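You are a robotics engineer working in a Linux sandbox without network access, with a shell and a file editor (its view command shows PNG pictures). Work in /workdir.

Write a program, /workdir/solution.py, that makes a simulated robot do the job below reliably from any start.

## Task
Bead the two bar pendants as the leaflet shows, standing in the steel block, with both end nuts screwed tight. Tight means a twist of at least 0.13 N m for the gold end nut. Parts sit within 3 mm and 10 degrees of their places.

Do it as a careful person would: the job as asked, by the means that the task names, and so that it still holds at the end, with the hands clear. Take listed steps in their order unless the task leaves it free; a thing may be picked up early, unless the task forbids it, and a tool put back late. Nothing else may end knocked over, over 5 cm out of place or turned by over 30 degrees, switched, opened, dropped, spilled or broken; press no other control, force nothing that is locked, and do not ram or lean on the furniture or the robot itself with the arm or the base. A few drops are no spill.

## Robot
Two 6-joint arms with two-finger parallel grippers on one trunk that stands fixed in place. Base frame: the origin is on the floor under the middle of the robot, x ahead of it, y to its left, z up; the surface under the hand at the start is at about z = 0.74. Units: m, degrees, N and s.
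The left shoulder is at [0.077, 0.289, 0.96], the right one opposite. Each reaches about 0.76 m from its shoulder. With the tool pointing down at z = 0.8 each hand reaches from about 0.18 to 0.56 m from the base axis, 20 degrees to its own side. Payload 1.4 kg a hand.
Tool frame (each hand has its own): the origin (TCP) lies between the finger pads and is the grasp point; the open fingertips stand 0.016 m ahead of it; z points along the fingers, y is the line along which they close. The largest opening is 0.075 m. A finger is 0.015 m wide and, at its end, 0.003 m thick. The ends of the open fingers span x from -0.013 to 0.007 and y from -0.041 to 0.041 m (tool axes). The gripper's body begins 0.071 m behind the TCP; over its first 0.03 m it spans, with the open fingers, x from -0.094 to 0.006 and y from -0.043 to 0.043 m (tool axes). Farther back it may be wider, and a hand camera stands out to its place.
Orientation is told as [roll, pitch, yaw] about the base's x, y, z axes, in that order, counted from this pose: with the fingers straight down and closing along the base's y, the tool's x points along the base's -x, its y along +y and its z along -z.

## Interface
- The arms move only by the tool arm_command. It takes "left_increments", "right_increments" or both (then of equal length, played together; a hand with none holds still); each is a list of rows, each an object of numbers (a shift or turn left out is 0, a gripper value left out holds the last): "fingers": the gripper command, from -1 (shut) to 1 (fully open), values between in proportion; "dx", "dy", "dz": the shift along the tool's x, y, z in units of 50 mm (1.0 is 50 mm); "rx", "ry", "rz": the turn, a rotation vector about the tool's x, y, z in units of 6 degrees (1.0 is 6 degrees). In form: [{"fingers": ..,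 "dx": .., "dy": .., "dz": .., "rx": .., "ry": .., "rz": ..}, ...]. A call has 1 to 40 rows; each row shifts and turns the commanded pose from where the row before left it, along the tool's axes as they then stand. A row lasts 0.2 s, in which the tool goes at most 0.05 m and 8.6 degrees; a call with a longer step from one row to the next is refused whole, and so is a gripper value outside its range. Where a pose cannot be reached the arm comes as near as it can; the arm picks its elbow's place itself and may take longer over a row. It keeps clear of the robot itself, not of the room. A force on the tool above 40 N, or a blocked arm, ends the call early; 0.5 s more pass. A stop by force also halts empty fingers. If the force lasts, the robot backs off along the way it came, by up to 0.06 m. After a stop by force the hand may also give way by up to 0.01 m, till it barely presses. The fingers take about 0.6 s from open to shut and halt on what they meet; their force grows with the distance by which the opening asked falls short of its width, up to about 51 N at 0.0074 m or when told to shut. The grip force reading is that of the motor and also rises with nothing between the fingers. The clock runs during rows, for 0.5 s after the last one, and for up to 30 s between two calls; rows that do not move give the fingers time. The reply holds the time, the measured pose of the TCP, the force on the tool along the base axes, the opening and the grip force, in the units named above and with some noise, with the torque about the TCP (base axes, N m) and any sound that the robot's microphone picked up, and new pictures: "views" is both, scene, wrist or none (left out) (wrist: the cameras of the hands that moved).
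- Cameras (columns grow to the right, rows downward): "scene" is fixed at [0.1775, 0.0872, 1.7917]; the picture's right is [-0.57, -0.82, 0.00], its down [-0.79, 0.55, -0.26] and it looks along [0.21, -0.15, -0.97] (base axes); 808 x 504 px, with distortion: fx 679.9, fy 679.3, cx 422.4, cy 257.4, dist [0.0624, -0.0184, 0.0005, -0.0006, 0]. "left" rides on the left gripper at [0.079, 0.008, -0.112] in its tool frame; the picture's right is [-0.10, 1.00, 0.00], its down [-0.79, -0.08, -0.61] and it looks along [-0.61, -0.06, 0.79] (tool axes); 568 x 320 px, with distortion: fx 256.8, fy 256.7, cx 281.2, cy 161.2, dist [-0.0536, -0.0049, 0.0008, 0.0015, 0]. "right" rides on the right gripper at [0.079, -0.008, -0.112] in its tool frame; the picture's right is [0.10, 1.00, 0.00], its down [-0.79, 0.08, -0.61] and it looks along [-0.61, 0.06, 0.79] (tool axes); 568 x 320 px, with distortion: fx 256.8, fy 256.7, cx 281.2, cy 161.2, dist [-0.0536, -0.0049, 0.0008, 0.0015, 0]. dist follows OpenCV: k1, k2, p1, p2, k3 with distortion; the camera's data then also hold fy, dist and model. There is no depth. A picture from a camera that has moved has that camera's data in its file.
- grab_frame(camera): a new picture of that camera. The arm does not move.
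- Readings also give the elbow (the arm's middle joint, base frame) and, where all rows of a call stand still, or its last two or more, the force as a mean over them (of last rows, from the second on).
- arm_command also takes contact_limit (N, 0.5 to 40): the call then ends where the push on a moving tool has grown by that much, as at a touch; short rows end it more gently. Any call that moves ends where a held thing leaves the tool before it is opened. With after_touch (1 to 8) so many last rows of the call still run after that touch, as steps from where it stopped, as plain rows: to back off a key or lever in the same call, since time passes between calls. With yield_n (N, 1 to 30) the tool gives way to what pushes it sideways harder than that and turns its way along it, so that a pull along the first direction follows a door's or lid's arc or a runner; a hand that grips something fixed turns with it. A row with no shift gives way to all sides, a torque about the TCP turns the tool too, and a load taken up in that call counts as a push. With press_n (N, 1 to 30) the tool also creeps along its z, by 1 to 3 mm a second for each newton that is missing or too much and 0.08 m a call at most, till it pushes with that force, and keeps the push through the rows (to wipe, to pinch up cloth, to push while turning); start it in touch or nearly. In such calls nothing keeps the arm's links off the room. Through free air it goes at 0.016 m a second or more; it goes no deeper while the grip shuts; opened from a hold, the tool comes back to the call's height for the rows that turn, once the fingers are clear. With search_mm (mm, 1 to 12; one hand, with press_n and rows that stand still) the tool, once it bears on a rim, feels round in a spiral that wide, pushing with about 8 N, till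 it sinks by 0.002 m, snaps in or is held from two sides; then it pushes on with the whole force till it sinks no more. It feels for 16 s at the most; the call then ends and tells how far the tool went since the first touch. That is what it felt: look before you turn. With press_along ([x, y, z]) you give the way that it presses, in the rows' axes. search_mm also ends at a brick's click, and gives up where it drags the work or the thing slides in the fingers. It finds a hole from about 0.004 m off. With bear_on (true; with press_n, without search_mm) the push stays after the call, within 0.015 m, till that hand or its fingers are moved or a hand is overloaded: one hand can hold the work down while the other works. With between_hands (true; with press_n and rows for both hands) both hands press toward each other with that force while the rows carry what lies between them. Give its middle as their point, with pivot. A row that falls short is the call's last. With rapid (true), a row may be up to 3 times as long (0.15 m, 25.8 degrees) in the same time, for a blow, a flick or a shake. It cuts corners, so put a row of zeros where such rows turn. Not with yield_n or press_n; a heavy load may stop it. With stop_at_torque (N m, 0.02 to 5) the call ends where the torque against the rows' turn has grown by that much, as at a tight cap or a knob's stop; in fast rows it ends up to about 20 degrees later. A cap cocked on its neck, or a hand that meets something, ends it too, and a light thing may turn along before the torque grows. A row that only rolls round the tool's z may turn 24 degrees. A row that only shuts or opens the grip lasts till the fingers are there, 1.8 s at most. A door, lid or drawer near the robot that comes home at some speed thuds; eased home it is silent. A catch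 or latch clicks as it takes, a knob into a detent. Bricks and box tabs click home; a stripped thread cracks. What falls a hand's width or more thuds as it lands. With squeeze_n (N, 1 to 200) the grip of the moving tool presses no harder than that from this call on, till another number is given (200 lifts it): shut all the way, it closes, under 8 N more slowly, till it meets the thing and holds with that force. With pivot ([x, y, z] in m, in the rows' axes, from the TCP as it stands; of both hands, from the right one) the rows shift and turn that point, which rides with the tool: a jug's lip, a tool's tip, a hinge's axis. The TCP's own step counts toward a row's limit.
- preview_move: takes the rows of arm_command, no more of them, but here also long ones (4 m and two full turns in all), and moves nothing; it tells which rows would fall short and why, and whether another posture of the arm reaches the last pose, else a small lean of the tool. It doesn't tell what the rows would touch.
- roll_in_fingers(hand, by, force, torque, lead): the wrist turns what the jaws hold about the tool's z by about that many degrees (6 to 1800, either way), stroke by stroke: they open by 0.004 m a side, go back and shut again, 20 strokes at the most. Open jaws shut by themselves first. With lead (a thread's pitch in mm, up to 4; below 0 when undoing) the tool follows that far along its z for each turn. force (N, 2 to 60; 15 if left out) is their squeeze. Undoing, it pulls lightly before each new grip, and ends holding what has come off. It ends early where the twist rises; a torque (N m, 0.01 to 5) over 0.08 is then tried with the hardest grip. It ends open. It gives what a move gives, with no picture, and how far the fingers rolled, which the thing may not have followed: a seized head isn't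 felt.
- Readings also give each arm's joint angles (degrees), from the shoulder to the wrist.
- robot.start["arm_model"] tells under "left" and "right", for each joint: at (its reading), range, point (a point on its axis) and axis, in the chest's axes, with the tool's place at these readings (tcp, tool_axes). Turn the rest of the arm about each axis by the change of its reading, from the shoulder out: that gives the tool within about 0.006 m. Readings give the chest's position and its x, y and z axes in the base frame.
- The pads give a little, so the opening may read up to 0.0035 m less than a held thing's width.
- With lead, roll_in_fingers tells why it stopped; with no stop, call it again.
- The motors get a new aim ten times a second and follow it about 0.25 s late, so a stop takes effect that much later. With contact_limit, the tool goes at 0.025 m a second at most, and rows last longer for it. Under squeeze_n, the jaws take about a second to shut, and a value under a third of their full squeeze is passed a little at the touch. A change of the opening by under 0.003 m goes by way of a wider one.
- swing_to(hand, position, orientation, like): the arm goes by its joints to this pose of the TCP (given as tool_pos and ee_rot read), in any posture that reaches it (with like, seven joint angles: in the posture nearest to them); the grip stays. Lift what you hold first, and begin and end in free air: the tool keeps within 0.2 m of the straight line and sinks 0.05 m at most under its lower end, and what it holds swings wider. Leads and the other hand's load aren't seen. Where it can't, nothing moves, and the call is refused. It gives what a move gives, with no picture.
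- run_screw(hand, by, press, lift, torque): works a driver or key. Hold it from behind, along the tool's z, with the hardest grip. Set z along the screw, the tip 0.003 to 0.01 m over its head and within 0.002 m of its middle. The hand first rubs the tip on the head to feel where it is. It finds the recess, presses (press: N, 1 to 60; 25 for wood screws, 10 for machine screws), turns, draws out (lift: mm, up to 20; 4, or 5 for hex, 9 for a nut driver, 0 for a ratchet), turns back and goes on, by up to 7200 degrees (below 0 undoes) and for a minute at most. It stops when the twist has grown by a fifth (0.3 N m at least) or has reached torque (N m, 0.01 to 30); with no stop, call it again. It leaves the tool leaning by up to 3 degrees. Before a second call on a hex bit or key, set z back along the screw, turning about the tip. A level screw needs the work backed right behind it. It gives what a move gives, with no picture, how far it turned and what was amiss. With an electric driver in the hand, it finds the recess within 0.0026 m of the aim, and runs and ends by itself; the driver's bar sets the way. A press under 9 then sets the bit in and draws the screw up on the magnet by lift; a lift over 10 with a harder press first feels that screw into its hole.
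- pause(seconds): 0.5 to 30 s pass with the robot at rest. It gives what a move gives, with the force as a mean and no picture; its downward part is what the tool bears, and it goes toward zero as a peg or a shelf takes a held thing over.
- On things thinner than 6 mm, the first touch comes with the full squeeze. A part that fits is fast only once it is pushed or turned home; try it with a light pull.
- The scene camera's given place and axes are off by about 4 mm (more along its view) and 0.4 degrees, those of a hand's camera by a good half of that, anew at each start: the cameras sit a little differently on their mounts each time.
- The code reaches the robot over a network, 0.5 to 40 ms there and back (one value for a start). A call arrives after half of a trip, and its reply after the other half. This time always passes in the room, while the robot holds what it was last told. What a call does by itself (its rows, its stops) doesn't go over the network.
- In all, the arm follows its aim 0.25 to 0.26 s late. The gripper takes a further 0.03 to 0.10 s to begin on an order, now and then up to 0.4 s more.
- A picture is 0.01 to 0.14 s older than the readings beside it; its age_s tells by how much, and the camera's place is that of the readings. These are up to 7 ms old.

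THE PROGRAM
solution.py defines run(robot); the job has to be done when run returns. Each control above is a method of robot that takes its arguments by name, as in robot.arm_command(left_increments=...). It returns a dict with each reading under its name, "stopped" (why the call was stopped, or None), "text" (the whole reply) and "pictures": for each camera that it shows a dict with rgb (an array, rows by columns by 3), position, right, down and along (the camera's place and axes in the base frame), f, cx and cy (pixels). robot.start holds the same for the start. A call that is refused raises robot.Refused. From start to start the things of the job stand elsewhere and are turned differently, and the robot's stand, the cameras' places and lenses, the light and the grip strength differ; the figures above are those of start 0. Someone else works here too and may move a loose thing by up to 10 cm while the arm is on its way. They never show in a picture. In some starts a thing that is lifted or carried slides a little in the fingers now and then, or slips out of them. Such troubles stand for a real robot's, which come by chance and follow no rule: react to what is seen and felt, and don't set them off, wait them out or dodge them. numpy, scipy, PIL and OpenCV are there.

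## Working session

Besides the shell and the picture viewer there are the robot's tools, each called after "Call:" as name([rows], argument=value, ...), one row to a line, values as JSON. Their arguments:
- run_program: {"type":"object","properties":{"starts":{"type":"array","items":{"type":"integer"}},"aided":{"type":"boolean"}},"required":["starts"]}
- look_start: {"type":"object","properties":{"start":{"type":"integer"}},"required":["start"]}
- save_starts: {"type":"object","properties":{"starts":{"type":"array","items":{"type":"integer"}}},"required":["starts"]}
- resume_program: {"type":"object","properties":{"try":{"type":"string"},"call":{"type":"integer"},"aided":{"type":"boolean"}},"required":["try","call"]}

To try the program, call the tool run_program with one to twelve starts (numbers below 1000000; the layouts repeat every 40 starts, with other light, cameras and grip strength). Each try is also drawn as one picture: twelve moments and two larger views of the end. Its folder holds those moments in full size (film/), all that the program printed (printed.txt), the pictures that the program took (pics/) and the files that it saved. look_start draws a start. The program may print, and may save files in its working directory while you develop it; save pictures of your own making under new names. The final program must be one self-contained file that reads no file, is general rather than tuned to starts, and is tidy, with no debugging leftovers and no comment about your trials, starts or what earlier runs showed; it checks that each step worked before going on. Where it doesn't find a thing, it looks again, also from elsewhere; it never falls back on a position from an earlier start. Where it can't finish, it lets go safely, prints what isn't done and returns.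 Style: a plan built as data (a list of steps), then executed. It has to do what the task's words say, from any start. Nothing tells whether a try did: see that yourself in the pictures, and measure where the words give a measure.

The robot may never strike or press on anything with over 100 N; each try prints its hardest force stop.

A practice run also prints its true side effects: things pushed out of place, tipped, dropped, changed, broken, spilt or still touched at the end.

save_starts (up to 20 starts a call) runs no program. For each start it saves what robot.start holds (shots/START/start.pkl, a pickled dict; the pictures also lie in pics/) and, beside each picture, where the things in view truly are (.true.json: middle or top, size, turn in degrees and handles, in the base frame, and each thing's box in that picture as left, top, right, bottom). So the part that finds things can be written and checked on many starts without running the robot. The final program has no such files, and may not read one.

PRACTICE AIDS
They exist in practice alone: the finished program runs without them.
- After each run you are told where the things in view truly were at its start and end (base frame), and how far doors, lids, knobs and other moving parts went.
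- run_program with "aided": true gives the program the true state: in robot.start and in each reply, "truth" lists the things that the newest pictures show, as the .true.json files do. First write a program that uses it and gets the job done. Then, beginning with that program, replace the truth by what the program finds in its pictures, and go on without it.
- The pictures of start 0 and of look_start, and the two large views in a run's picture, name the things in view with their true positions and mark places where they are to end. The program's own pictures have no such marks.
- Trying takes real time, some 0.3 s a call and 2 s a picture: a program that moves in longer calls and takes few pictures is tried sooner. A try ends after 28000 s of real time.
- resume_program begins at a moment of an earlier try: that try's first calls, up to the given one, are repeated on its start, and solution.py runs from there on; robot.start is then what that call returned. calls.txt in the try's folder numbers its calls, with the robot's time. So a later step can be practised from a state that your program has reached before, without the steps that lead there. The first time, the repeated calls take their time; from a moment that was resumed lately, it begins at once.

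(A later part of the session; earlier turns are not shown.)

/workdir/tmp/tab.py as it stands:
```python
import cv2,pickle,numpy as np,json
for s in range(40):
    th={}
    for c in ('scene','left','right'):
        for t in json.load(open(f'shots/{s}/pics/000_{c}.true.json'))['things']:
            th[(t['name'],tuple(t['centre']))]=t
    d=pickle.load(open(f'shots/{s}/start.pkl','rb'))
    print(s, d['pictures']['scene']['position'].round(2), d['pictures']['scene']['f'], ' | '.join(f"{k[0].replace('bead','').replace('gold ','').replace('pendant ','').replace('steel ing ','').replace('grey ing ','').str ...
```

View /workdir/tmp/a.png

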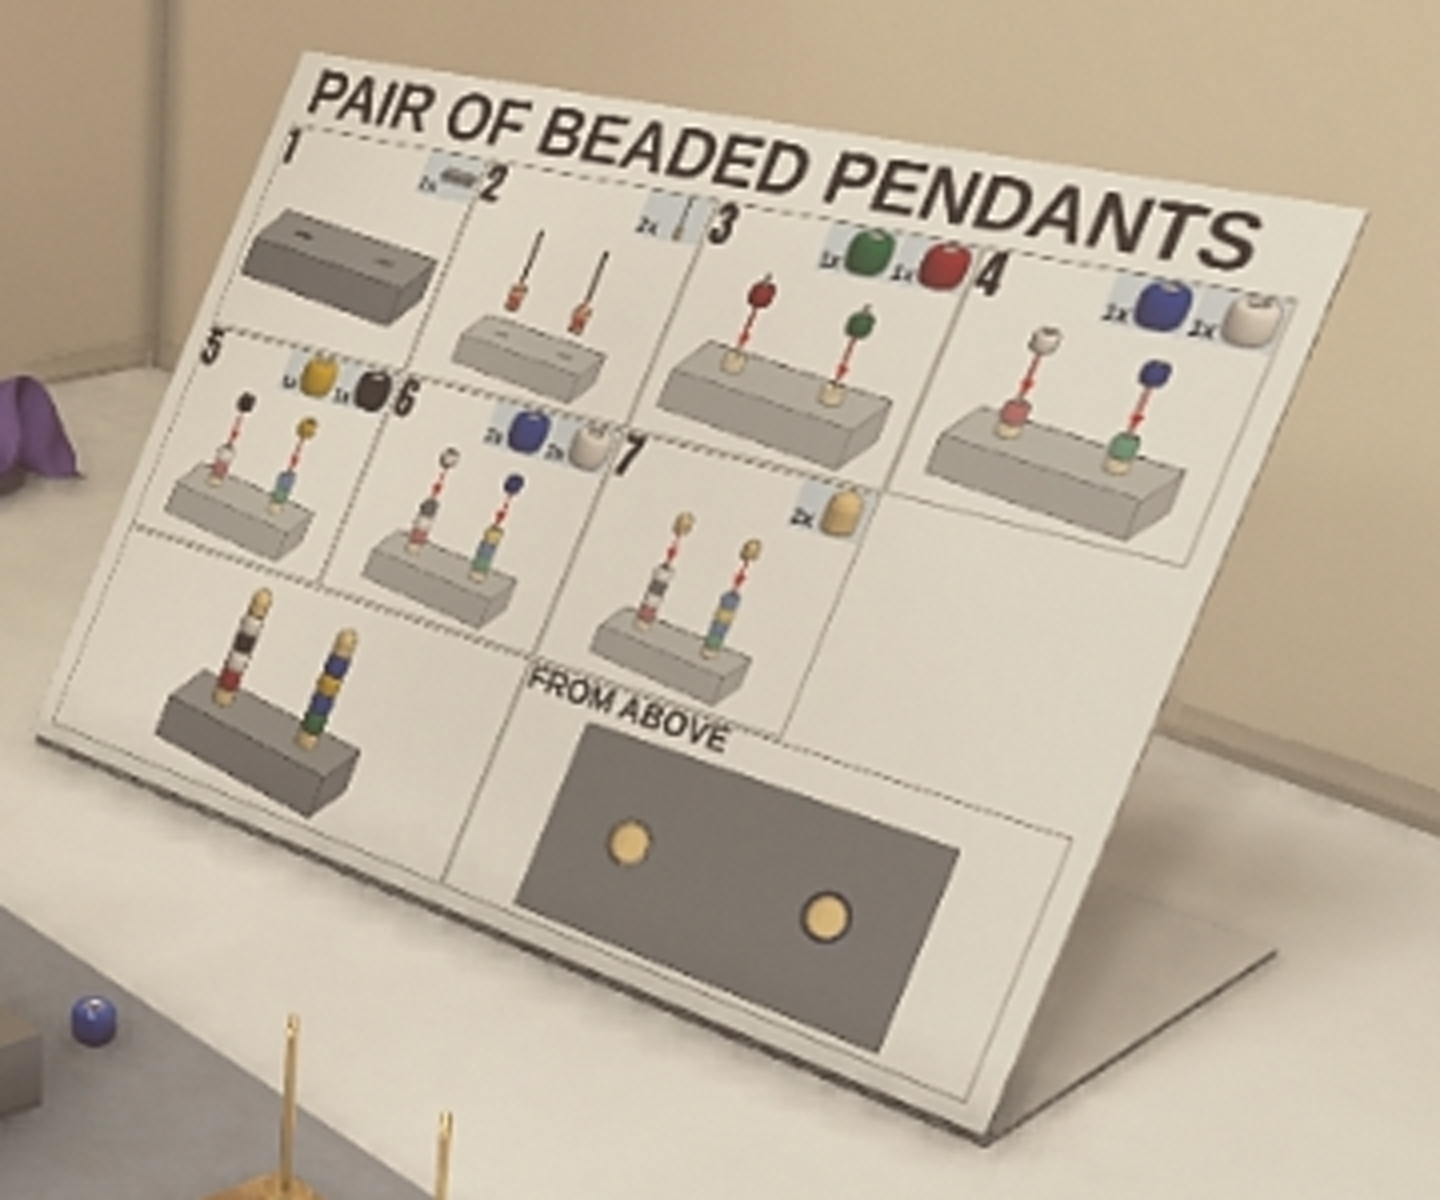

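```bash
cd /workdir; sed -i "s/if t\['tilt'\] else/if t.get('tilt',0) else/" tmp/tab.py; python3 tmp/tab.py | tail -n +8 | cut -c1-520; python3 - <<'E'
import json
for c in ('scene','left','right'):
  for t in json.load(open(f'/workdir/shots/7/pics/000_{c}.true.json'))['things']:
    if 'tilt' not in t: print(t)
E
```

```text
7 [ 0.1  -0.04  1.78] 690.5 black 0.452,-0.040 | blue 0.239,0.040 TILT129 | blue 0.463,0.172 | end nut 0.355,-0.210 | end nut 0.402,-0.397 | bar 0.425,-0.330 | bar 0.425,-0.270 | green 0.433,-0.008 | board 0.375,-0.100,0.752,y-90 | pink 0.375,0.170 | red 0.444,-0.213 | block 0.385,-0.100,0.763,y-90 | white 0.366,0.248 | white 0.388,0.080 | yellow 0.517,0.183 | yellow polishing cloth 0.540,0.427
8 [ 0.22 -0.27  1.74] 631.3 black 0.558,0.036 | blue 0.384,0.181 | blue 0.460,-0.200 | end nut 0.415,-0.169 | end nut 0.481,-0.353 | bar 0.525,-0.280 | bar 0.525,-0.220 | green 0.617,0.139 | board 0.475,-0.050,0.752,y-90 | pink 0.475,0.220 | purple 0.420,0.172 | red 0.331,-0.059 | block 0.485,-0.050,0.763,y-90 | white 0.409,0.246 | white 0.642,-0.085 | yellow 0.482,0.256
9 [ 0.23 -0.7   1.5 ] 689.2 black 0.284,-0.012 | blue 0.285,-0.166 | blue 0.447,0.003 | end nut 0.335,-0.270 | end nut 0.468,-0.407 | bar 0.425,-0.330 | bar 0.425,-0.270 | green 0.444,0.262 | board 0.375,-0.100,0.752,y-90 | pink 0.375,0.170 | purple 0.320,0.122 | red 0.244,0.242 | block 0.385,-0.100,0.763,y-90 | white 0.240,-0.172 | white 0.519,-0.016 | yellow 0.284,0.258
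10 [ 0.39 -0.85  1.38] 660.4 black 0.474,0.249 | blue 0.402,-0.124 | blue 0.529,0.276 | end nut 0.435,-0.330 | end nut 0.487,-0.231 | bar 0.525,-0.330 | bar 0.525,-0.270 | green 0.316,-0.118 | board 0.475,-0.100,0.752,y-90 | pink 0.475,0.170 | purple 0.420,0.122 | red 0.578,-0.161 | block 0.485,-0.100,0.763,y-90 | white 0.344,-0.036 | white 0.581,0.198 | yellow 0.634,-0.140
11 [-0.12 -0.61  1.35] 690.5 black 0.366,-0.095 | blue 0.346,-0.034 | blue 0.488,0.267 | end nut 0.410,-0.210 | end nut 0.413,-0.430 TILT129 | bar 0.475,-0.330 | bar 0.475,-0.270 | green 0.523,0.139 | board 0.425,-0.100,0.752,y-90 | pink 0.425,0.170 | purple 0.370,0.122 | red 0.275,-0.030 | block 0.435,-0.100,0.763,y-90 | white 0.508,0.075 | white 0.512,0.022 | yellow 0.489,-0.109
12 [-0.11 -0.74  1.17] 690.5 black 0.531,0.307 | blue 0.339,0.041 | blue 0.587,0.225 | end nut 0.497,-0.066 | end nut 0.556,-0.189 | bar 0.475,-0.180 | bar 0.475,-0.120 | green 0.276,0.119 | board 0.425,0.050,0.752,y-90 | pink 0.425,0.320 | purple 0.370,0.272 | red 0.532,0.347 | block 0.435,0.050,0.763,y-90 | white 0.506,0.071 | white 0.523,0.182 | yellow 0.365,0.406
13 [ 0.12 -0.87  1.22] 679.8 black 0.532,0.225 | blue 0.621,0.050 | blue 0.694,0.075 | end nut 0.423,-0.288 | end nut 0.510,-0.458 | bar 0.525,-0.380 | bar 0.525,-0.320 | green 0.341,-0.070 | board 0.475,-0.150,0.752,y-90 | pink 0.475,0.120 | purple 0.420,0.072 | red 0.415,-0.185 | block 0.485,-0.150,0.763,y-90 | white 0.384,-0.221 | white 0.413,-0.144 | yellow 0.461,0.208
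14 [ 0.06 -0.05  1.75] 690.5 black 0.299,0.267 | blue 0.223,0.145 | blue 0.244,0.048 TILT180 | end nut 0.475,-0.111 | end nut 0.512,-0.220 | bar 0.425,-0.230 | bar 0.425,-0.170 | green 0.439,0.361 | board 0.375,0.000,0.752,y-90 | pink 0.375,0.270 | purple 0.320,0.222 | red 0.477,0.173 | block 0.385,0.000,0.763,y-90 | white 0.348,0.343 TILT90 | white 0.475,0.125 | yellow 0.447,0.089
15 [ 0.25 -0.62  1.61] 690.5 black 0.453,0.142 | blue 0.379,-0.002 | blue 0.598,0.021 | end nut 0.510,-0.144 | end nut 0.597,-0.333 TILT90 | bar 0.525,-0.280 | bar 0.525,-0.220 | green 0.521,0.053 | board 0.475,-0.050,0.752,y-90 | pink 0.475,0.220 | purple 0.420,0.172 | red 0.333,0.233 | block 0.485,-0.050,0.763,y-90 | white 0.336,0.038 | white 0.577,-0.074 | yellow 0.520,0.135
16 [ 0.01 -0.03  1.48] 353.3 black 0.184,0.148 | blue 0.198,-0.189 | blue 0.498,0.012 | end nut 0.338,-0.418 TILT90 | end nut 0.346,-0.192 | bar 0.375,-0.330 | bar 0.375,-0.270 | green 0.411,0.084 | board 0.325,-0.100,0.752,y-90 | pink 0.325,0.170 | purple 0.270,0.122 | red 0.192,-0.049 | block 0.335,-0.100,0.763,y-90 | white 0.243,-0.034 | white 0.278,-0.239 | yellow 0.432,0.050
17 [ 0.02 -0.79  1.12] 690.5 black 0.262,0.065 | blue 0.265,-0.132 | blue 0.367,-0.128 | end nut 0.412,-0.303 | end nut 0.426,-0.178 | bar 0.475,-0.280 | bar 0.475,-0.220 | green 0.564,0.023 | board 0.425,-0.050,0.752,y-90 | pink 0.425,0.220 | purple 0.370,0.172 | red 0.493,0.007 | block 0.435,-0.050,0.763,y-90 | white 0.495,0.151 | white 0.572,-0.022 | yellow 0.567,0.196
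18 [ 0.14 -0.76  1.25] 674.7 black 0.707,0.163 | blue 0.409,0.258 | blue 0.512,0.048 | end nut 0.461,-0.317 | end nut 0.488,-0.175 | bar 0.525,-0.280 | bar 0.525,-0.220 | green 0.472,0.116 | board 0.475,-0.050,0.752,y-90 | pink 0.475,0.220 | purple 0.420,0.172 | red 0.310,-0.012 | block 0.485,-0.050,0.763,y-90 | white 0.312,-0.141 | white 0.505,0.174 | yellow 0.406,-0.197
19 [ 0.06 -0.48  1.64] 690.5 black 0.554,0.012 | blue 0.336,-0.204 | blue 0.549,-0.062 | end nut 0.557,-0.189 | end nut 0.566,-0.366 | bar 0.525,-0.330 | bar 0.525,-0.270 | green 0.461,0.246 | board 0.475,-0.100,0.752,y-90 | pink 0.475,0.170 | purple 0.420,0.122 | red 0.379,0.051 | block 0.485,-0.100,0.763,y-90 | white 0.522,0.078 | white 0.645,-0.106 | yellow 0.411,-0.031
20 [ 0.13 -0.65  1.44] 690.5 black 0.222,0.281 | blue 0.244,-0.046 | blue 0.342,-0.086 | end nut 0.424,-0.280 TILT129 | end nut 0.484,-0.097 | bar 0.425,-0.180 | bar 0.425,-0.120 | green 0.467,0.260 | board 0.375,0.050,0.752,y-90 | pink 0.375,0.320 | purple 0.320,0.272 | red 0.317,-0.023 | block 0.385,0.050,0.763,y-90 | white 0.276,0.294 | white 0.542,0.117 TILT90 | yellow 0.211,-0.109
21 [ 0.07 -0.7   1.24] 690.5 black 0.505,0.146 | blue 0.504,0.030 | blue 0.601,0.263 | end nut 0.481,-0.290 | end nut 0.530,-0.141 | bar 0.475,-0.230 | bar 0.475,-0.170 | green 0.519,0.077 | board 0.425,0.000,0.752,y-90 | pink 0.425,0.270 | purple 0.370,0.222 | red 0.344,0.083 | block 0.435,0.000,0.763,y-90 | white 0.362,-0.124 | white 0.518,0.200 | yellow 0.381,0.124
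22 [ 0.23 -0.89  1.18] 639.6 black 0.478,0.126 | blue 0.429,-0.094 | blue 0.467,-0.277 | end nut 0.341,-0.378 | end nut 0.424,-0.252 | bar 0.375,-0.330 | bar 0.375,-0.270 | green 0.252,0.052 | board 0.325,-0.100,0.752,y-90 | pink 0.325,0.170 | purple 0.270,0.122 | red 0.482,0.160 | block 0.335,-0.100,0.763,y-90 | white 0.289,-0.003 | white 0.482,-0.033 | yellow 0.372,-0.010
23 [-0.07 -0.87  1.1 ] 690.5 black 0.467,0.183 TILT180 | blue 0.439,-0.271 | blue 0.569,0.001 | end nut 0.369,-0.364 | end nut 0.420,-0.449 | bar 0.475,-0.380 | bar 0.475,-0.320 | green 0.280,0.170 | board 0.425,-0.150,0.752,y-90 | pink 0.425,0.120 | purple 0.370,0.072 | red 0.462,-0.023 | block 0.435,-0.150,0.763,y-90 | white 0.342,-0.311 | white 0.411,0.244 | yellow 0.447,0.210
24 [ 0.2  -0.79  1.21] 690.5 black 0.307,0.032 | blue 0.227,0.192 | blue 0.428,0.132 | end nut 0.356,-0.138 | end nut 0.502,-0.253 | bar 0.425,-0.230 | bar 0.425,-0.170 | green 0.316,0.165 | board 0.375,0.000,0.752,y-90 | pink 0.375,0.270 | purple 0.320,0.222 | red 0.483,0.096 | block 0.385,0.000,0.763,y-90 | white 0.407,0.088 | white 0.517,0.046 | yellow 0.469,0.039
25 [ 0.09 -0.32  1.74] 690.5 black 0.381,0.010 | blue 0.370,-0.028 | blue 0.571,0.065 | end nut 0.470,-0.112 | end nut 0.545,-0.291 TILT90 | bar 0.475,-0.230 | bar 0.475,-0.170 | green 0.418,0.117 | board 0.425,0.000,0.752,y-90 | pink 0.425,0.270 | purple 0.370,0.222 | red 0.316,0.185 | block 0.435,0.000,0.763,y-90 | white 0.593,0.001 | white 0.598,-0.098 | yellow 0.319,0.063
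26 [ 0.34 -0.64  1.59] 690.5 black 0.550,0.123 | blue 0.370,-0.015 | blue 0.436,0.234 | end nut 0.385,-0.170 | end nut 0.555,-0.244 | bar 0.475,-0.230 | bar 0.475,-0.170 | green 0.548,0.223 | board 0.425,0.000,0.752,y-90 | pink 0.425,0.270 | purple 0.370,0.222 | red 0.459,-0.107 | block 0.435,0.000,0.763,y-90 | white 0.365,0.280 | white 0.598,0.286 | yellow 0.282,-0.002
27 [0.03 0.01 1.71] 690.5 black 0.533,0.140 | blue 0.236,0.194 TILT129 | blue 0.497,-0.103 TILT90 | end nut 0.387,-0.205 | end nut 0.482,-0.398 | bar 0.425,-0.330 | bar 0.425,-0.270 | green 0.235,-0.006 | board 0.375,-0.100,0.752,y-90 | pink 0.375,0.170 | purple 0.320,0.122 | red 0.458,-0.162 | block 0.385,-0.100,0.763,y-90 | white 0.281,-0.203 | white 0.456,0.036 | yellow 0.468,-0.033
28 [ 0.   -0.37  1.61] 690.5 black 0.375,0.202 | blue 0.309,0.107 | blue 0.544,0.361 | end nut 0.442,-0.262 | end nut 0.564,-0.080 | bar 0.525,-0.230 | bar 0.525,-0.170 | green 0.310,0.241 TILT90 | board 0.475,0.000,0.752,y-90 | pink 0.475,0.270 | purple 0.420,0.222 | red 0.403,0.007 | block 0.485,0.000,0.763,y-90 | white 0.521,-0.119 | white 0.632,0.143 | yellow 0.424,-0.075
29 [ 0.19 -0.83  1.33] 690.5 black 0.320,0.051 | blue 0.272,-0.057 | blue 0.385,-0.258 | end nut 0.385,-0.380 | end nut 0.385,-0.320 | bar 0.475,-0.380 | bar 0.475,-0.320 | green 0.378,-0.115 | board 0.425,-0.150,0.752,y-90 | pink 0.425,0.120 | purple 0.370,0.072 | red 0.471,0.080 | block 0.435,-0.150,0.763,y-90 | white 0.361,-0.210 | white 0.563,-0.223 | yellow 0.320,-0.273
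30 [ 0.17 -0.12  1.8 ] 690.5 black 0.230,0.245 | blue 0.281,0.174 | blue 0.523,0.197 | end nut 0.345,-0.295 | end nut 0.463,-0.165 | bar 0.425,-0.280 | bar 0.425,-0.220 | green 0.444,0.013 | board 0.375,-0.050,0.752,y-90 | pink 0.375,0.220 | purple 0.320,0.172 | red 0.232,0.047 | block 0.385,-0.050,0.763,y-90 | white 0.307,-0.102 | white 0.460,0.146 | yellow 0.326,-0.022
31 [ 0.16 -0.13  1.76] 690.5 black 0.615,0.275 | blue 0.415,0.236 | blue 0.509,0.187 | end nut 0.408,-0.209 | end nut 0.550,-0.112 TILT90 | bar 0.475,-0.180 | bar 0.475,-0.120 | green 0.497,0.067 | board 0.425,0.050,0.752,y-90 | pink 0.425,0.320 | purple 0.370,0.272 | red 0.379,0.079 | block 0.435,0.050,0.763,y-90 | white 0.521,-0.001 | white 0.560,0.275 | yellow 0.330,0.341
32 [ 0.29 -0.42  1.73] 690.5 black 0.397,0.186 | blue 0.525,0.089 | blue 0.553,-0.089 | end nut 0.465,-0.234 | end nut 0.593,-0.377 | bar 0.525,-0.330 | bar 0.525,-0.270 | green 0.351,0.073 | board 0.475,-0.100,0.752,y-90 | pink 0.475,0.170 | purple 0.420,0.122 | red 0.412,-0.059 | block 0.485,-0.100,0.763,y-90 | white 0.488,0.060 | white 0.546,-0.019 | yellow 0.406,0.079
33 [ 0.11 -0.74  1.13] 690.5 black 0.323,0.162 | blue 0.296,-0.100 | blue 0.322,-0.053 | end nut 0.410,-0.288 | end nut 0.431,-0.098 | bar 0.425,-0.230 | bar 0.425,-0.170 | green 0.528,-0.010 | board 0.375,0.000,0.752,y-90 | pink 0.375,0.270 | purple 0.320,0.222 | red 0.463,-0.090 | block 0.385,0.000,0.763,y-90 | white 0.329,0.341 | white 0.381,0.325 | yellow 0.426,0.379
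34 [0.02 0.01 1.49] 337.1 black 0.231,-0.067 | blue 0.242,0.021 | blue 0.483,-0.094 | end nut 0.335,-0.170 | end nut 0.437,-0.302 | bar 0.425,-0.230 | bar 0.425,-0.170 | green 0.230,0.167 | board 0.375,0.000,0.752,y-90 | pink 0.375,0.270 | purple 0.320,0.222 | red 0.508,-0.040 | block 0.385,0.000,0.763,y-90 | white 0.328,-0.017 | white 0.385,0.351 | yellow 0.245,0.074
35 [0.01 0.02 1.48] 318.8 black 0.425,0.190 | blue 0.230,0.397 | blue 0.232,0.227 | end nut 0.377,-0.202 | end nut 0.448,-0.046 | bar 0.425,-0.180 | bar 0.425,-0.120 | green 0.281,0.081 | board 0.375,0.050,0.752,y-90 | pink 0.375,0.320 | purple 0.320,0.272 | red 0.289,0.036 | block 0.385,0.050,0.763,y-90 | white 0.371,0.420 | white 0.473,0.256 | yellow 0.364,0.142
36 [ 0.1  -0.43  1.63] 690.5 black 0.529,0.243 | blue 0.470,-0.094 | blue 0.514,0.162 | end nut 0.547,-0.251 | end nut 0.550,-0.123 | bar 0.475,-0.230 | bar 0.475,-0.170 | green 0.462,0.153 | board 0.425,0.000,0.752,y-90 | pink 0.425,0.270 | purple 0.370,0.222 | red 0.551,0.002 | block 0.435,0.000,0.763,y-90 | white 0.372,0.081 | white 0.379,-0.006 | yellow 0.519,0.303
37 [-0.12 -0.84  1.13] 690.5 black 0.575,0.129 | blue 0.255,-0.008 | blue 0.453,-0.048 | end nut 0.327,-0.219 | end nut 0.412,-0.431 TILT129 | bar 0.425,-0.330 | bar 0.425,-0.270 | green 0.239,-0.209 | board 0.375,-0.100,0.752,y-90 | pink 0.375,0.170 | purple 0.320,0.122 | red 0.440,0.187 | block 0.385,-0.100,0.763,y-90 | white 0.471,0.011 | white 0.527,-0.064 | yellow 0.241,0.224
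38 [ 0.12 -0.66  1.37] 690.5 black 0.450,-0.081 | blue 0.475,0.230 | blue 0.523,-0.108 | end nut 0.342,-0.308 | end nut 0.396,-0.160 | bar 0.425,-0.280 | bar 0.425,-0.220 | green 0.433,0.299 | board 0.375,-0.050,0.752,y-90 | pink 0.375,0.220 | purple 0.320,0.172 | red 0.525,-0.067 | block 0.385,-0.050,0.763,y-90 | white 0.219,0.014 | white 0.282,-0.122 | yellow 0.335,-0.139
39 [ 0.14 -0.22  1.74] 638.3 black 0.515,0.210 | blue 0.289,-0.112 | blue 0.462,-0.025 | end nut 0.361,-0.079 | end nut 0.464,-0.252 | bar 0.425,-0.180 | bar 0.425,-0.120 | green 0.437,0.156 | board 0.375,0.050,0.752,y-90 | pink 0.375,0.320 | purple 0.320,0.272 | red 0.456,0.313 | block 0.385,0.050,0.763,y-90 | white 0.326,0.199 | white 0.514,0.128 | yellow 0.289,0.071
{'name': 'yellow polishing cloth', 'centre': [0.54, 0.427, 0.757], 'corners': [[0.617, 0.382, 0.741], [0.603, 0.512, 0.741], [0.442, 0.449, 0.741], [0.514, 0.367, 0.753]], 'top_z': 0.797, 'box': [214, 31, 303, 133]}
{'name': 'yellow polishing cloth', 'centre': [0.54, 0.427, 0.757], 'corners': [[0.617, 0.382, 0.741], [0.603, 0.512, 0.741], [0.442, 0.449, 0.741], [0.514, 0.367, 0.753]], 'top_z': 0.797, 'box': [248, 154, 331, 236]}
{'name': 'yellow polishing cloth', 'centre': [0.54, 0.427, 0.757], 'corners': [[0.617, 0.382, 0.741], [0.603, 0.512, 0.741], [0.442, 0.449, 0.741], [0.514, 0.367, 0.753]], 'top_z': 0.797, 'box': [564, 174, 586, 203]}
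```

```bash
cd /workdir; cat > tmp/mont.py <<'E'
import cv2,pickle,numpy as np
ims=[]
for s in range(12,40):
    d=pickle.load(open(f'shots/{s}/start.pkl','rb'))
    im=cv2.resize(d['pictures']['scene']['rgb'][...,::-1].copy(),(505,315),interpolation=cv2.INTER_AREA)
    cv2.putText(im,str(s),(10,30),0,1,(0,255,0),2)
    ims.append(im)
cv2.imwrite(f'tmp/m0.png',np.vstack([np.hstack(ims[i:i+4]) for i in range(0,28,4)]))
E
python3 tmp/mont.py
```

```text
(no output)
```

View /workdir/tmp/m0.png

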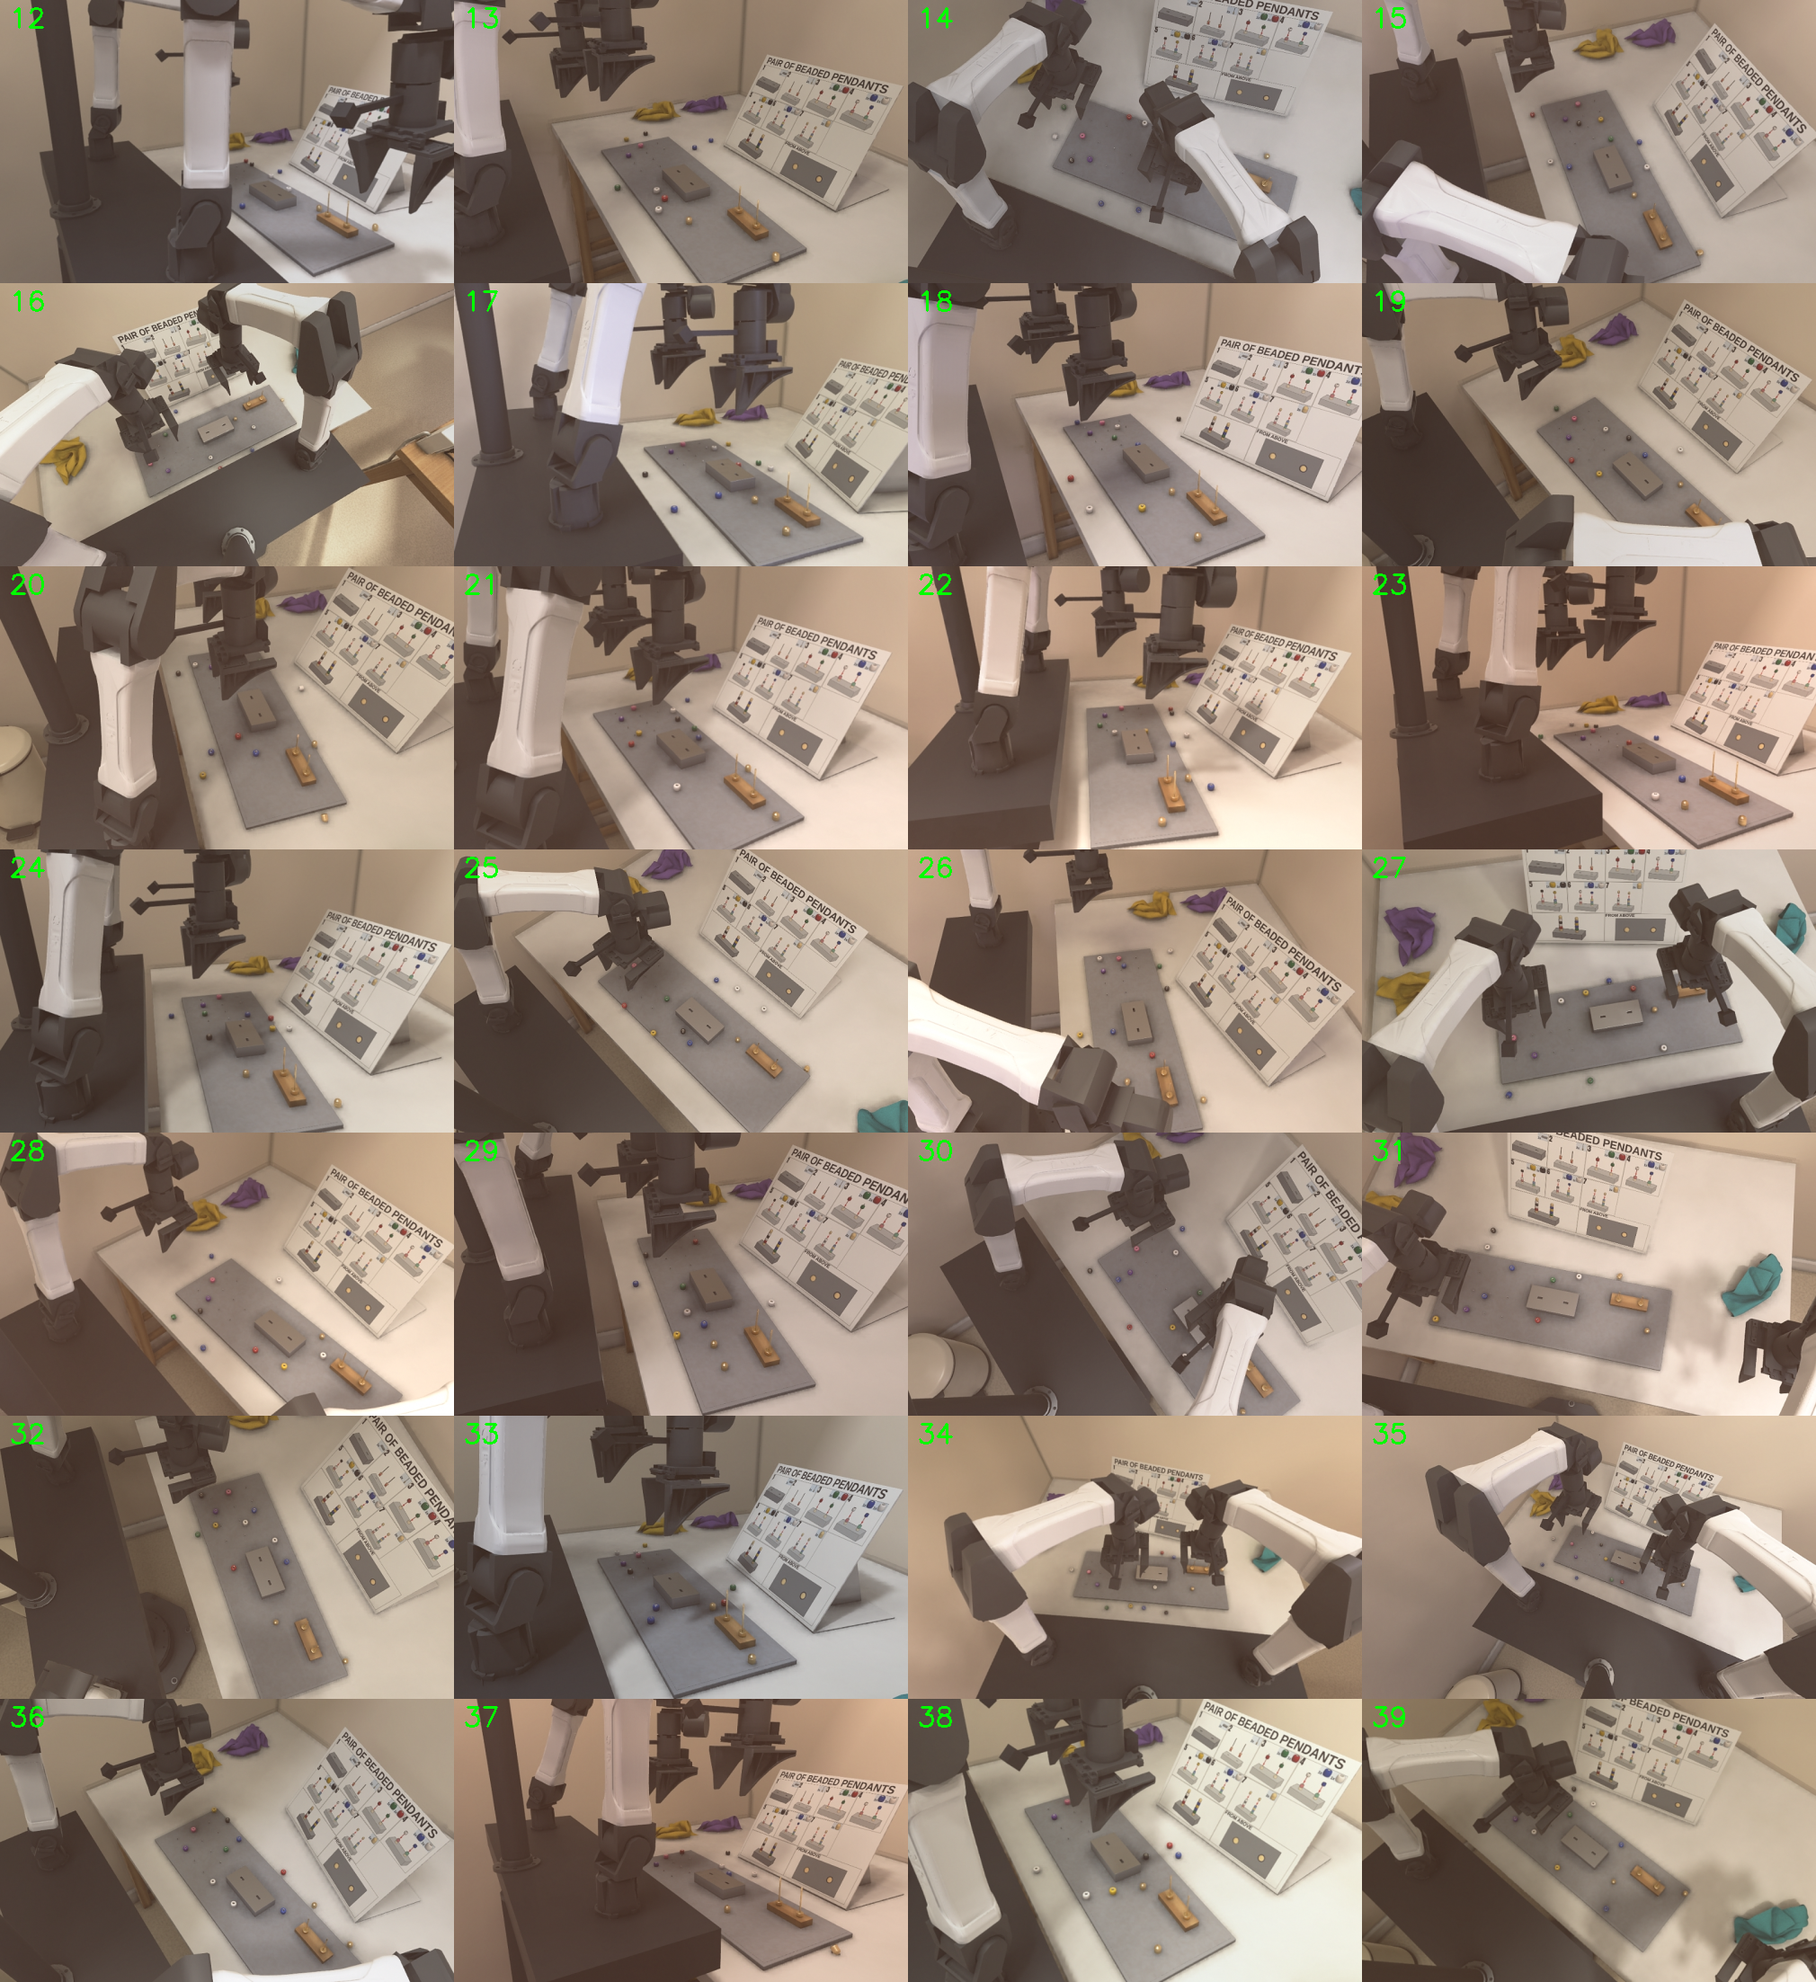

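```bash
cd /workdir; mkdir -p exp; cat > exp/base.py <<'E'
import numpy as np, pickle, cv2
from scipy.spatial.transform import Rotation as Rot
R0=np.diag([-1.,1,-1])
def rpy(a): return Rot.from_euler('xyz',a,degrees=True).as_matrix()@R0
def to_rpy(R): return Rot.from_matrix(R@R0).as_euler('xyz',degrees=True)
class X:
    def __init__(s,robot):
        s.r=robot; s.last=robot.start; s.log=[('start',None,robot.start)]
        s.cmd={h:s.pose(h) for h in('left','right')}
    def pose(s,h): return np.array(s.last[h+'_tool_pos']),rpy(s.last[h+'_ee_rot'])
    def note(s,tag,r):
        s.log.append((tag,{h:(p.copy(),R.copy()) for h,(p,R) in s.cmd.items()},r))
        if 'left_tool_pos' in r: s.last=r
    def rows(s,h,p,R,step=0.03,turn=6,fingers=None,n=None):
        p0,Ra=s.cmd[h]; p=np.array(p,float)
        rv=Rot.from_matrix(Ra.T@R).as_rotvec()
        n=n or int(max(1,np.ceil(np.linalg.norm(p-p0)/step),np.ceil(np.degrees(np.linalg.norm(rv))/turn)))
        out=[];Rc=Ra
        for i in range(n):
            d=Rc.T@(p-p0)/n/0.05; w=np.degrees(rv)/n/6
            row=dict(dx=d[0],dy=d[1],dz=d[2],rx=w[0],ry=w[1],rz=w[2])
            row={k:float(v) for k,v in row.items()}
            if fingers is not None: row['fingers']=fingers
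            out.append(row); Rc=Rc@Rot.from_rotvec(rv/n).as_matrix()
        s.cmd[h]=(p,R); return out
    def go(s,h,p,R=None,tag='',views='none',step=0.03,turn=6,fingers=None,still=0,n=None,**kw):
        if R is None: R=s.cmd[h][1]
        rows=s.rows(h,p,R,step,turn,fingers,n)+[{'dx':0.}]*still
        while rows:
            a,rows=rows[:40],rows[40:]
            r=s.r.arm_command(**{h+'_increments':a},views=views if not rows else 'none',**kw)
        s.note(tag,r); s.show(h,tag); return r
    def show(s,h,tag):
        r=s.last
        print(tag,h,'t',r['t'],'cmd',s.cmd[h][0].round(4),to_rpy(s.cmd[h][1]).round(1),'read',r[h+'_tool_pos'],r[h+'_ee_rot'],'F',r[h+'_force'],'M',r[h+'_moment'],'op',r[h+'_opening'],r[h+'_grip_force'],r['stopped'] or '')
    def grab(s,c,tag=''):
        r=s.r.grab_frame(camera=c); s.note(tag,r); return r
    def save(s): pickle.dump(s.log,open('log.pkl','wb'))
E
cat > exp/e1.py <<'E'
def run(robot):
    x=X(robot)
    try:
        D=rpy([0,0,0])
        r=x.go('left',[0.30,0.30,0.95],D,'l away')
        print(r['text']); print(r.keys())
        x.go('right',[0.40,-0.2,0.95],D,'a',views='both')
        x.go('right',[0.485,-0.03,0.90],D,'b',views='wrist')
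        x.go('right',[0.485,-0.03,0.85],D,'c',views='wrist')
        x.go('right',[0.485,-0.03,0.815],D,'d',views='wrist')
        x.go('right',[0.485,-0.03,0.88],D,'e',views='wrist',fingers=-0.6,still=3)
        x.go('right',[0.525,-0.17,0.88],D,'f',views='wrist',fingers=-1,still=3)
        x.go('right',[0.525,-0.17,0.86],D,'g',views='wrist',fingers=0,still=3)
        x.go('right',[0.424,-0.139,0.86],D,'h',views='wrist')
        x.go('right',[0.424,-0.139,0.79],D,'i',views='wrist')
        x.go('right',[0.406,-0.088,0.79],D,'j',views='wrist')
        r=x.grab('right'); print(r['text']); print(r.keys())
        for i in range(6):
            p=x.cmd['right'][0]+[0.0005,0,0]; x.go('right',p,D,'sx')
        for i in range(10):
            p=x.cmd['right'][0]+[-0.001,0,0]; x.go('right',p,D,'sx')
        for i in range(8):
            p=x.cmd['right'][0]+[0,0.001,0]; x.go('right',p,D,'sy')
        for i in range(12):
            p=x.cmd['right'][0]+[0,-0.001,0]; x.go('right',p,D,'sy')
        for i in range(8):
            p=x.cmd['right'][0]+[0,0,0.001]; x.go('right',p,D,'sz')
        r=robot.pause(seconds=3); x.note('pause',r); x.show('right','pause')
        x.go('right',[0.4,-0.2,0.95],D,'up')
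    finally: x.save()
E
cat exp/base.py exp/e1.py > solution.py
```

```text
(no output)
```

Call:
run_program(starts=[0], aided=true)

```text
start 0: the program ran to its end; ended at 53 s after 58 calls; force stops 0; side effects: none; picture: runs/004_start0/film.png
truly, at the start (base frame, m): gold pendant bar middle [0.525, -0.17, 0.79], turned -90.0 degrees; red bead middle [0.317, -0.056, 0.746], turned 160.0 degrees; white bead middle [0.613, -0.058, 0.746], turned 157.0 degrees; black bead middle [0.569, 0.19, 0.756], turned -10.0 degrees; white bead middle [0.319, 0.063, 0.746], turned -89.0 degrees; gold pendant bar middle [0.525, -0.23, 0.79], turned -90.0 degrees; green bead middle [0.381, 0.014, 0.756], turned -43.0 degrees; blue bead middle [0.396, -0.035, 0.756], turned 72.0 degrees; yellow bead middle [0.618, 0.28, 0.746], turned 27.0 degrees; blue bead middle [0.406, -0.088, 0.756], turned -42.0 degrees; gold end nut middle [0.424, -0.139, 0.758], turned -21.0 degrees; gold end nut middle [0.597, -0.272, 0.748], turned 168.0 degrees; purple bead middle [0.42, 0.222, 0.756], turned -90.0 degrees; steel beading block middle [0.485, 0.0, 0.763], turned -90.0 degrees; grey beading board middle [0.475, 0.0, 0.752], turned -90.0 degrees; pink bead middle [0.475, 0.27, 0.756], turned -90.0 degrees
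truly, at the end (base frame, m): gold pendant bar middle [0.525, -0.17, 0.79], turned -90.0 degrees; red bead middle [0.317, -0.056, 0.746], turned 160.0 degrees; white bead middle [0.613, -0.058, 0.746], turned 157.0 degrees; black bead middle [0.569, 0.19, 0.756], turned -10.0 degrees; white bead middle [0.319, 0.063, 0.746], turned -89.0 degrees; gold pendant bar middle [0.525, -0.23, 0.79], turned -90.0 degrees; green bead middle [0.381, 0.014, 0.756], turned -43.0 degrees; blue bead middle [0.396, -0.035, 0.756], turned 72.0 degrees; yellow bead middle [0.618, 0.28, 0.746], turned 27.0 degrees; blue bead middle [0.406, -0.088, 0.756], turned -42.0 degrees; gold end nut middle [0.424, -0.139, 0.758], turned -21.0 degrees; gold end nut middle [0.597, -0.272, 0.748], turned 168.0 degrees; purple bead middle [0.42, 0.222, 0.756], turned -90.0 degrees; pink bead middle [0.475, 0.27, 0.756], turned -90.0 degrees; steel beading block middle [0.485, 0.0, 0.763], turned -90.0 degrees; grey beading board middle [0.475, 0.0, 0.752], turned -90.0 degrees
d [ 0.399 -0.087  0.79 ] [0. 0. 0.] read [0.3678, -0.1412, 0.8033] [0.1, 0.4, 0.0] F [1.3, 2.1, -0.6] M [0.0, 0.01, -0.05] op 0.0381 0.0 
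sy right t 39.5 cmd [ 0.399 -0.088  0.79 ] [0. 0. 0.] read [0.3681, -0.1422, 0.8035] [0.1, 0.4, 0.0] F [2.0, 2.1, 0.1] M [0.0, 0.04, -0.04] op 0.0381 0.1 
sy right t 40.2 cmd [ 0.399 -0.089  0.79 ] [0. 0. 0.] read [0.3673, -0.1429, 0.8029] [0.1, 0.5, 0.0] F [2.0, 0.5, -1.3] M [0.06, -0.02, 0.01] op 0.0381 0.1 
sy right t 40.9 cmd [ 0.399 -0.09   0.79 ] [0. 0. 0.] read [0.3677, -0.1441, 0.8027] [0.1, 0.5, -0.1] F [2.9, 1.7, 0.0] M [0.05, 0.01, -0.03] op 0.0381 0.0 
sy right t 41.6 cmd [ 0.399 -0.091  0.79 ] [0. 0. 0.] read [0.3664, -0.1452, 0.8027] [0.0, 0.6, -0.1] F [2.4, 1.6, 0.1] M [-0.01, 0.03, 0.0] op 0.0381 0.0 
sy right t 42.3 cmd [ 0.399 -0.092  0.79 ] [0. 0. 0.] read [0.3672, -0.1464, 0.8027] [0.1, 0.5, -0.1] F [0.8, 0.9, -1.8] M [-0.03, 0.03, -0.05] op 0.0381 0.1 
sz right t 43.0 cmd [ 0.399 -0.092  0.791] [0. 0. 0.] read [0.3668, -0.1467, 0.8034] [0.1, 0.5, -0.1] F [2.5, 0.9, 0.5] M [0.03, 0.01, -0.01] op 0.0381 0.0 
sz right t 43.7 cmd [ 0.399 -0.092  0.792] [0. 0. 0.] read [0.367, -0.1465, 0.8047] [0.2, 0.3, -0.1] F [1.3, 0.9, -0.6] M [0.04, 0.02, -0.03] op 0.0381 0.1 
sz right t 44.4 cmd [ 0.399 -0.092  0.793] [0. 0. 0.] read [0.3672, -0.1468, 0.8047] [0.1, 0.3, -0.1] F [1.9, 1.6, 0.3] M [0.01, 0.0, -0.02] op 0.0381 0.1 
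sz right t 45.1 cmd [ 0.399 -0.092  0.794] [0. 0. 0.] read [0.3667, -0.1472, 0.8049] [0.1, 0.5, -0.1] F [0.6, 0.6, -1.3] M [0.05, -0.04, -0.01] op 0.0381 0.1 
sz right t 45.9 cmd [ 0.399 -0.092  0.795] [0. 0. 0.] read [0.3664, -0.1474, 0.8054] [0.1, 0.5, -0.1] F [1.4, -0.1, -0.8] M [0.02, -0.01, -0.02] op 0.0381 0.1 
sz right t 46.6 cmd [ 0.399 -0.092  0.796] [0. 0. 0.] read [0.366, -0.1476, 0.8056] [0.0, 0.6, -0.1] F [0.2, 0.7, -0.2] M [0.03, -0.01, 0.02] op 0.0381 0.0 
sz right t 47.3 cmd [ 0.399 -0.092  0.797] [0. 0. 0.] read [0.3658, -0.1476, 0.8066] [0.0, 0.6, -0.1] F [0.9, 0.2, -0.2] M [0.01, -0.02, -0.04] op 0.0381 0.0 
sz right t 48.0 cmd [ 0.399 -0.092  0.798] [0. 0. 0.] read [0.3651, -0.1482, 0.807] [0.0, 0.8, -0.1] F [0.4, 0.7, -1.1] M [0.04, -0.01, -0.04] op 0.0381 0.0 
pause right t 51.5 cmd [ 0.399 -0.092  0.798] [0. 0. 0.] read [0.3654, -0.1482, 0.8073] [0.0, 0.7, -0.1] F [0.8, -0.5, -1.1] M [0.04, -0.03, -0.02] op 0.0381 0.1 
up right t 53.4 cmd [ 0.4  -0.2   0.95] [0. 0. 0.] read [0.368, -0.2553, 0.9597] [0.0, 0.7, 0.0] F [0.6, 0.7, -1.1] M [0.04, -0.03, 0.0] op 0.0381 0.0
```

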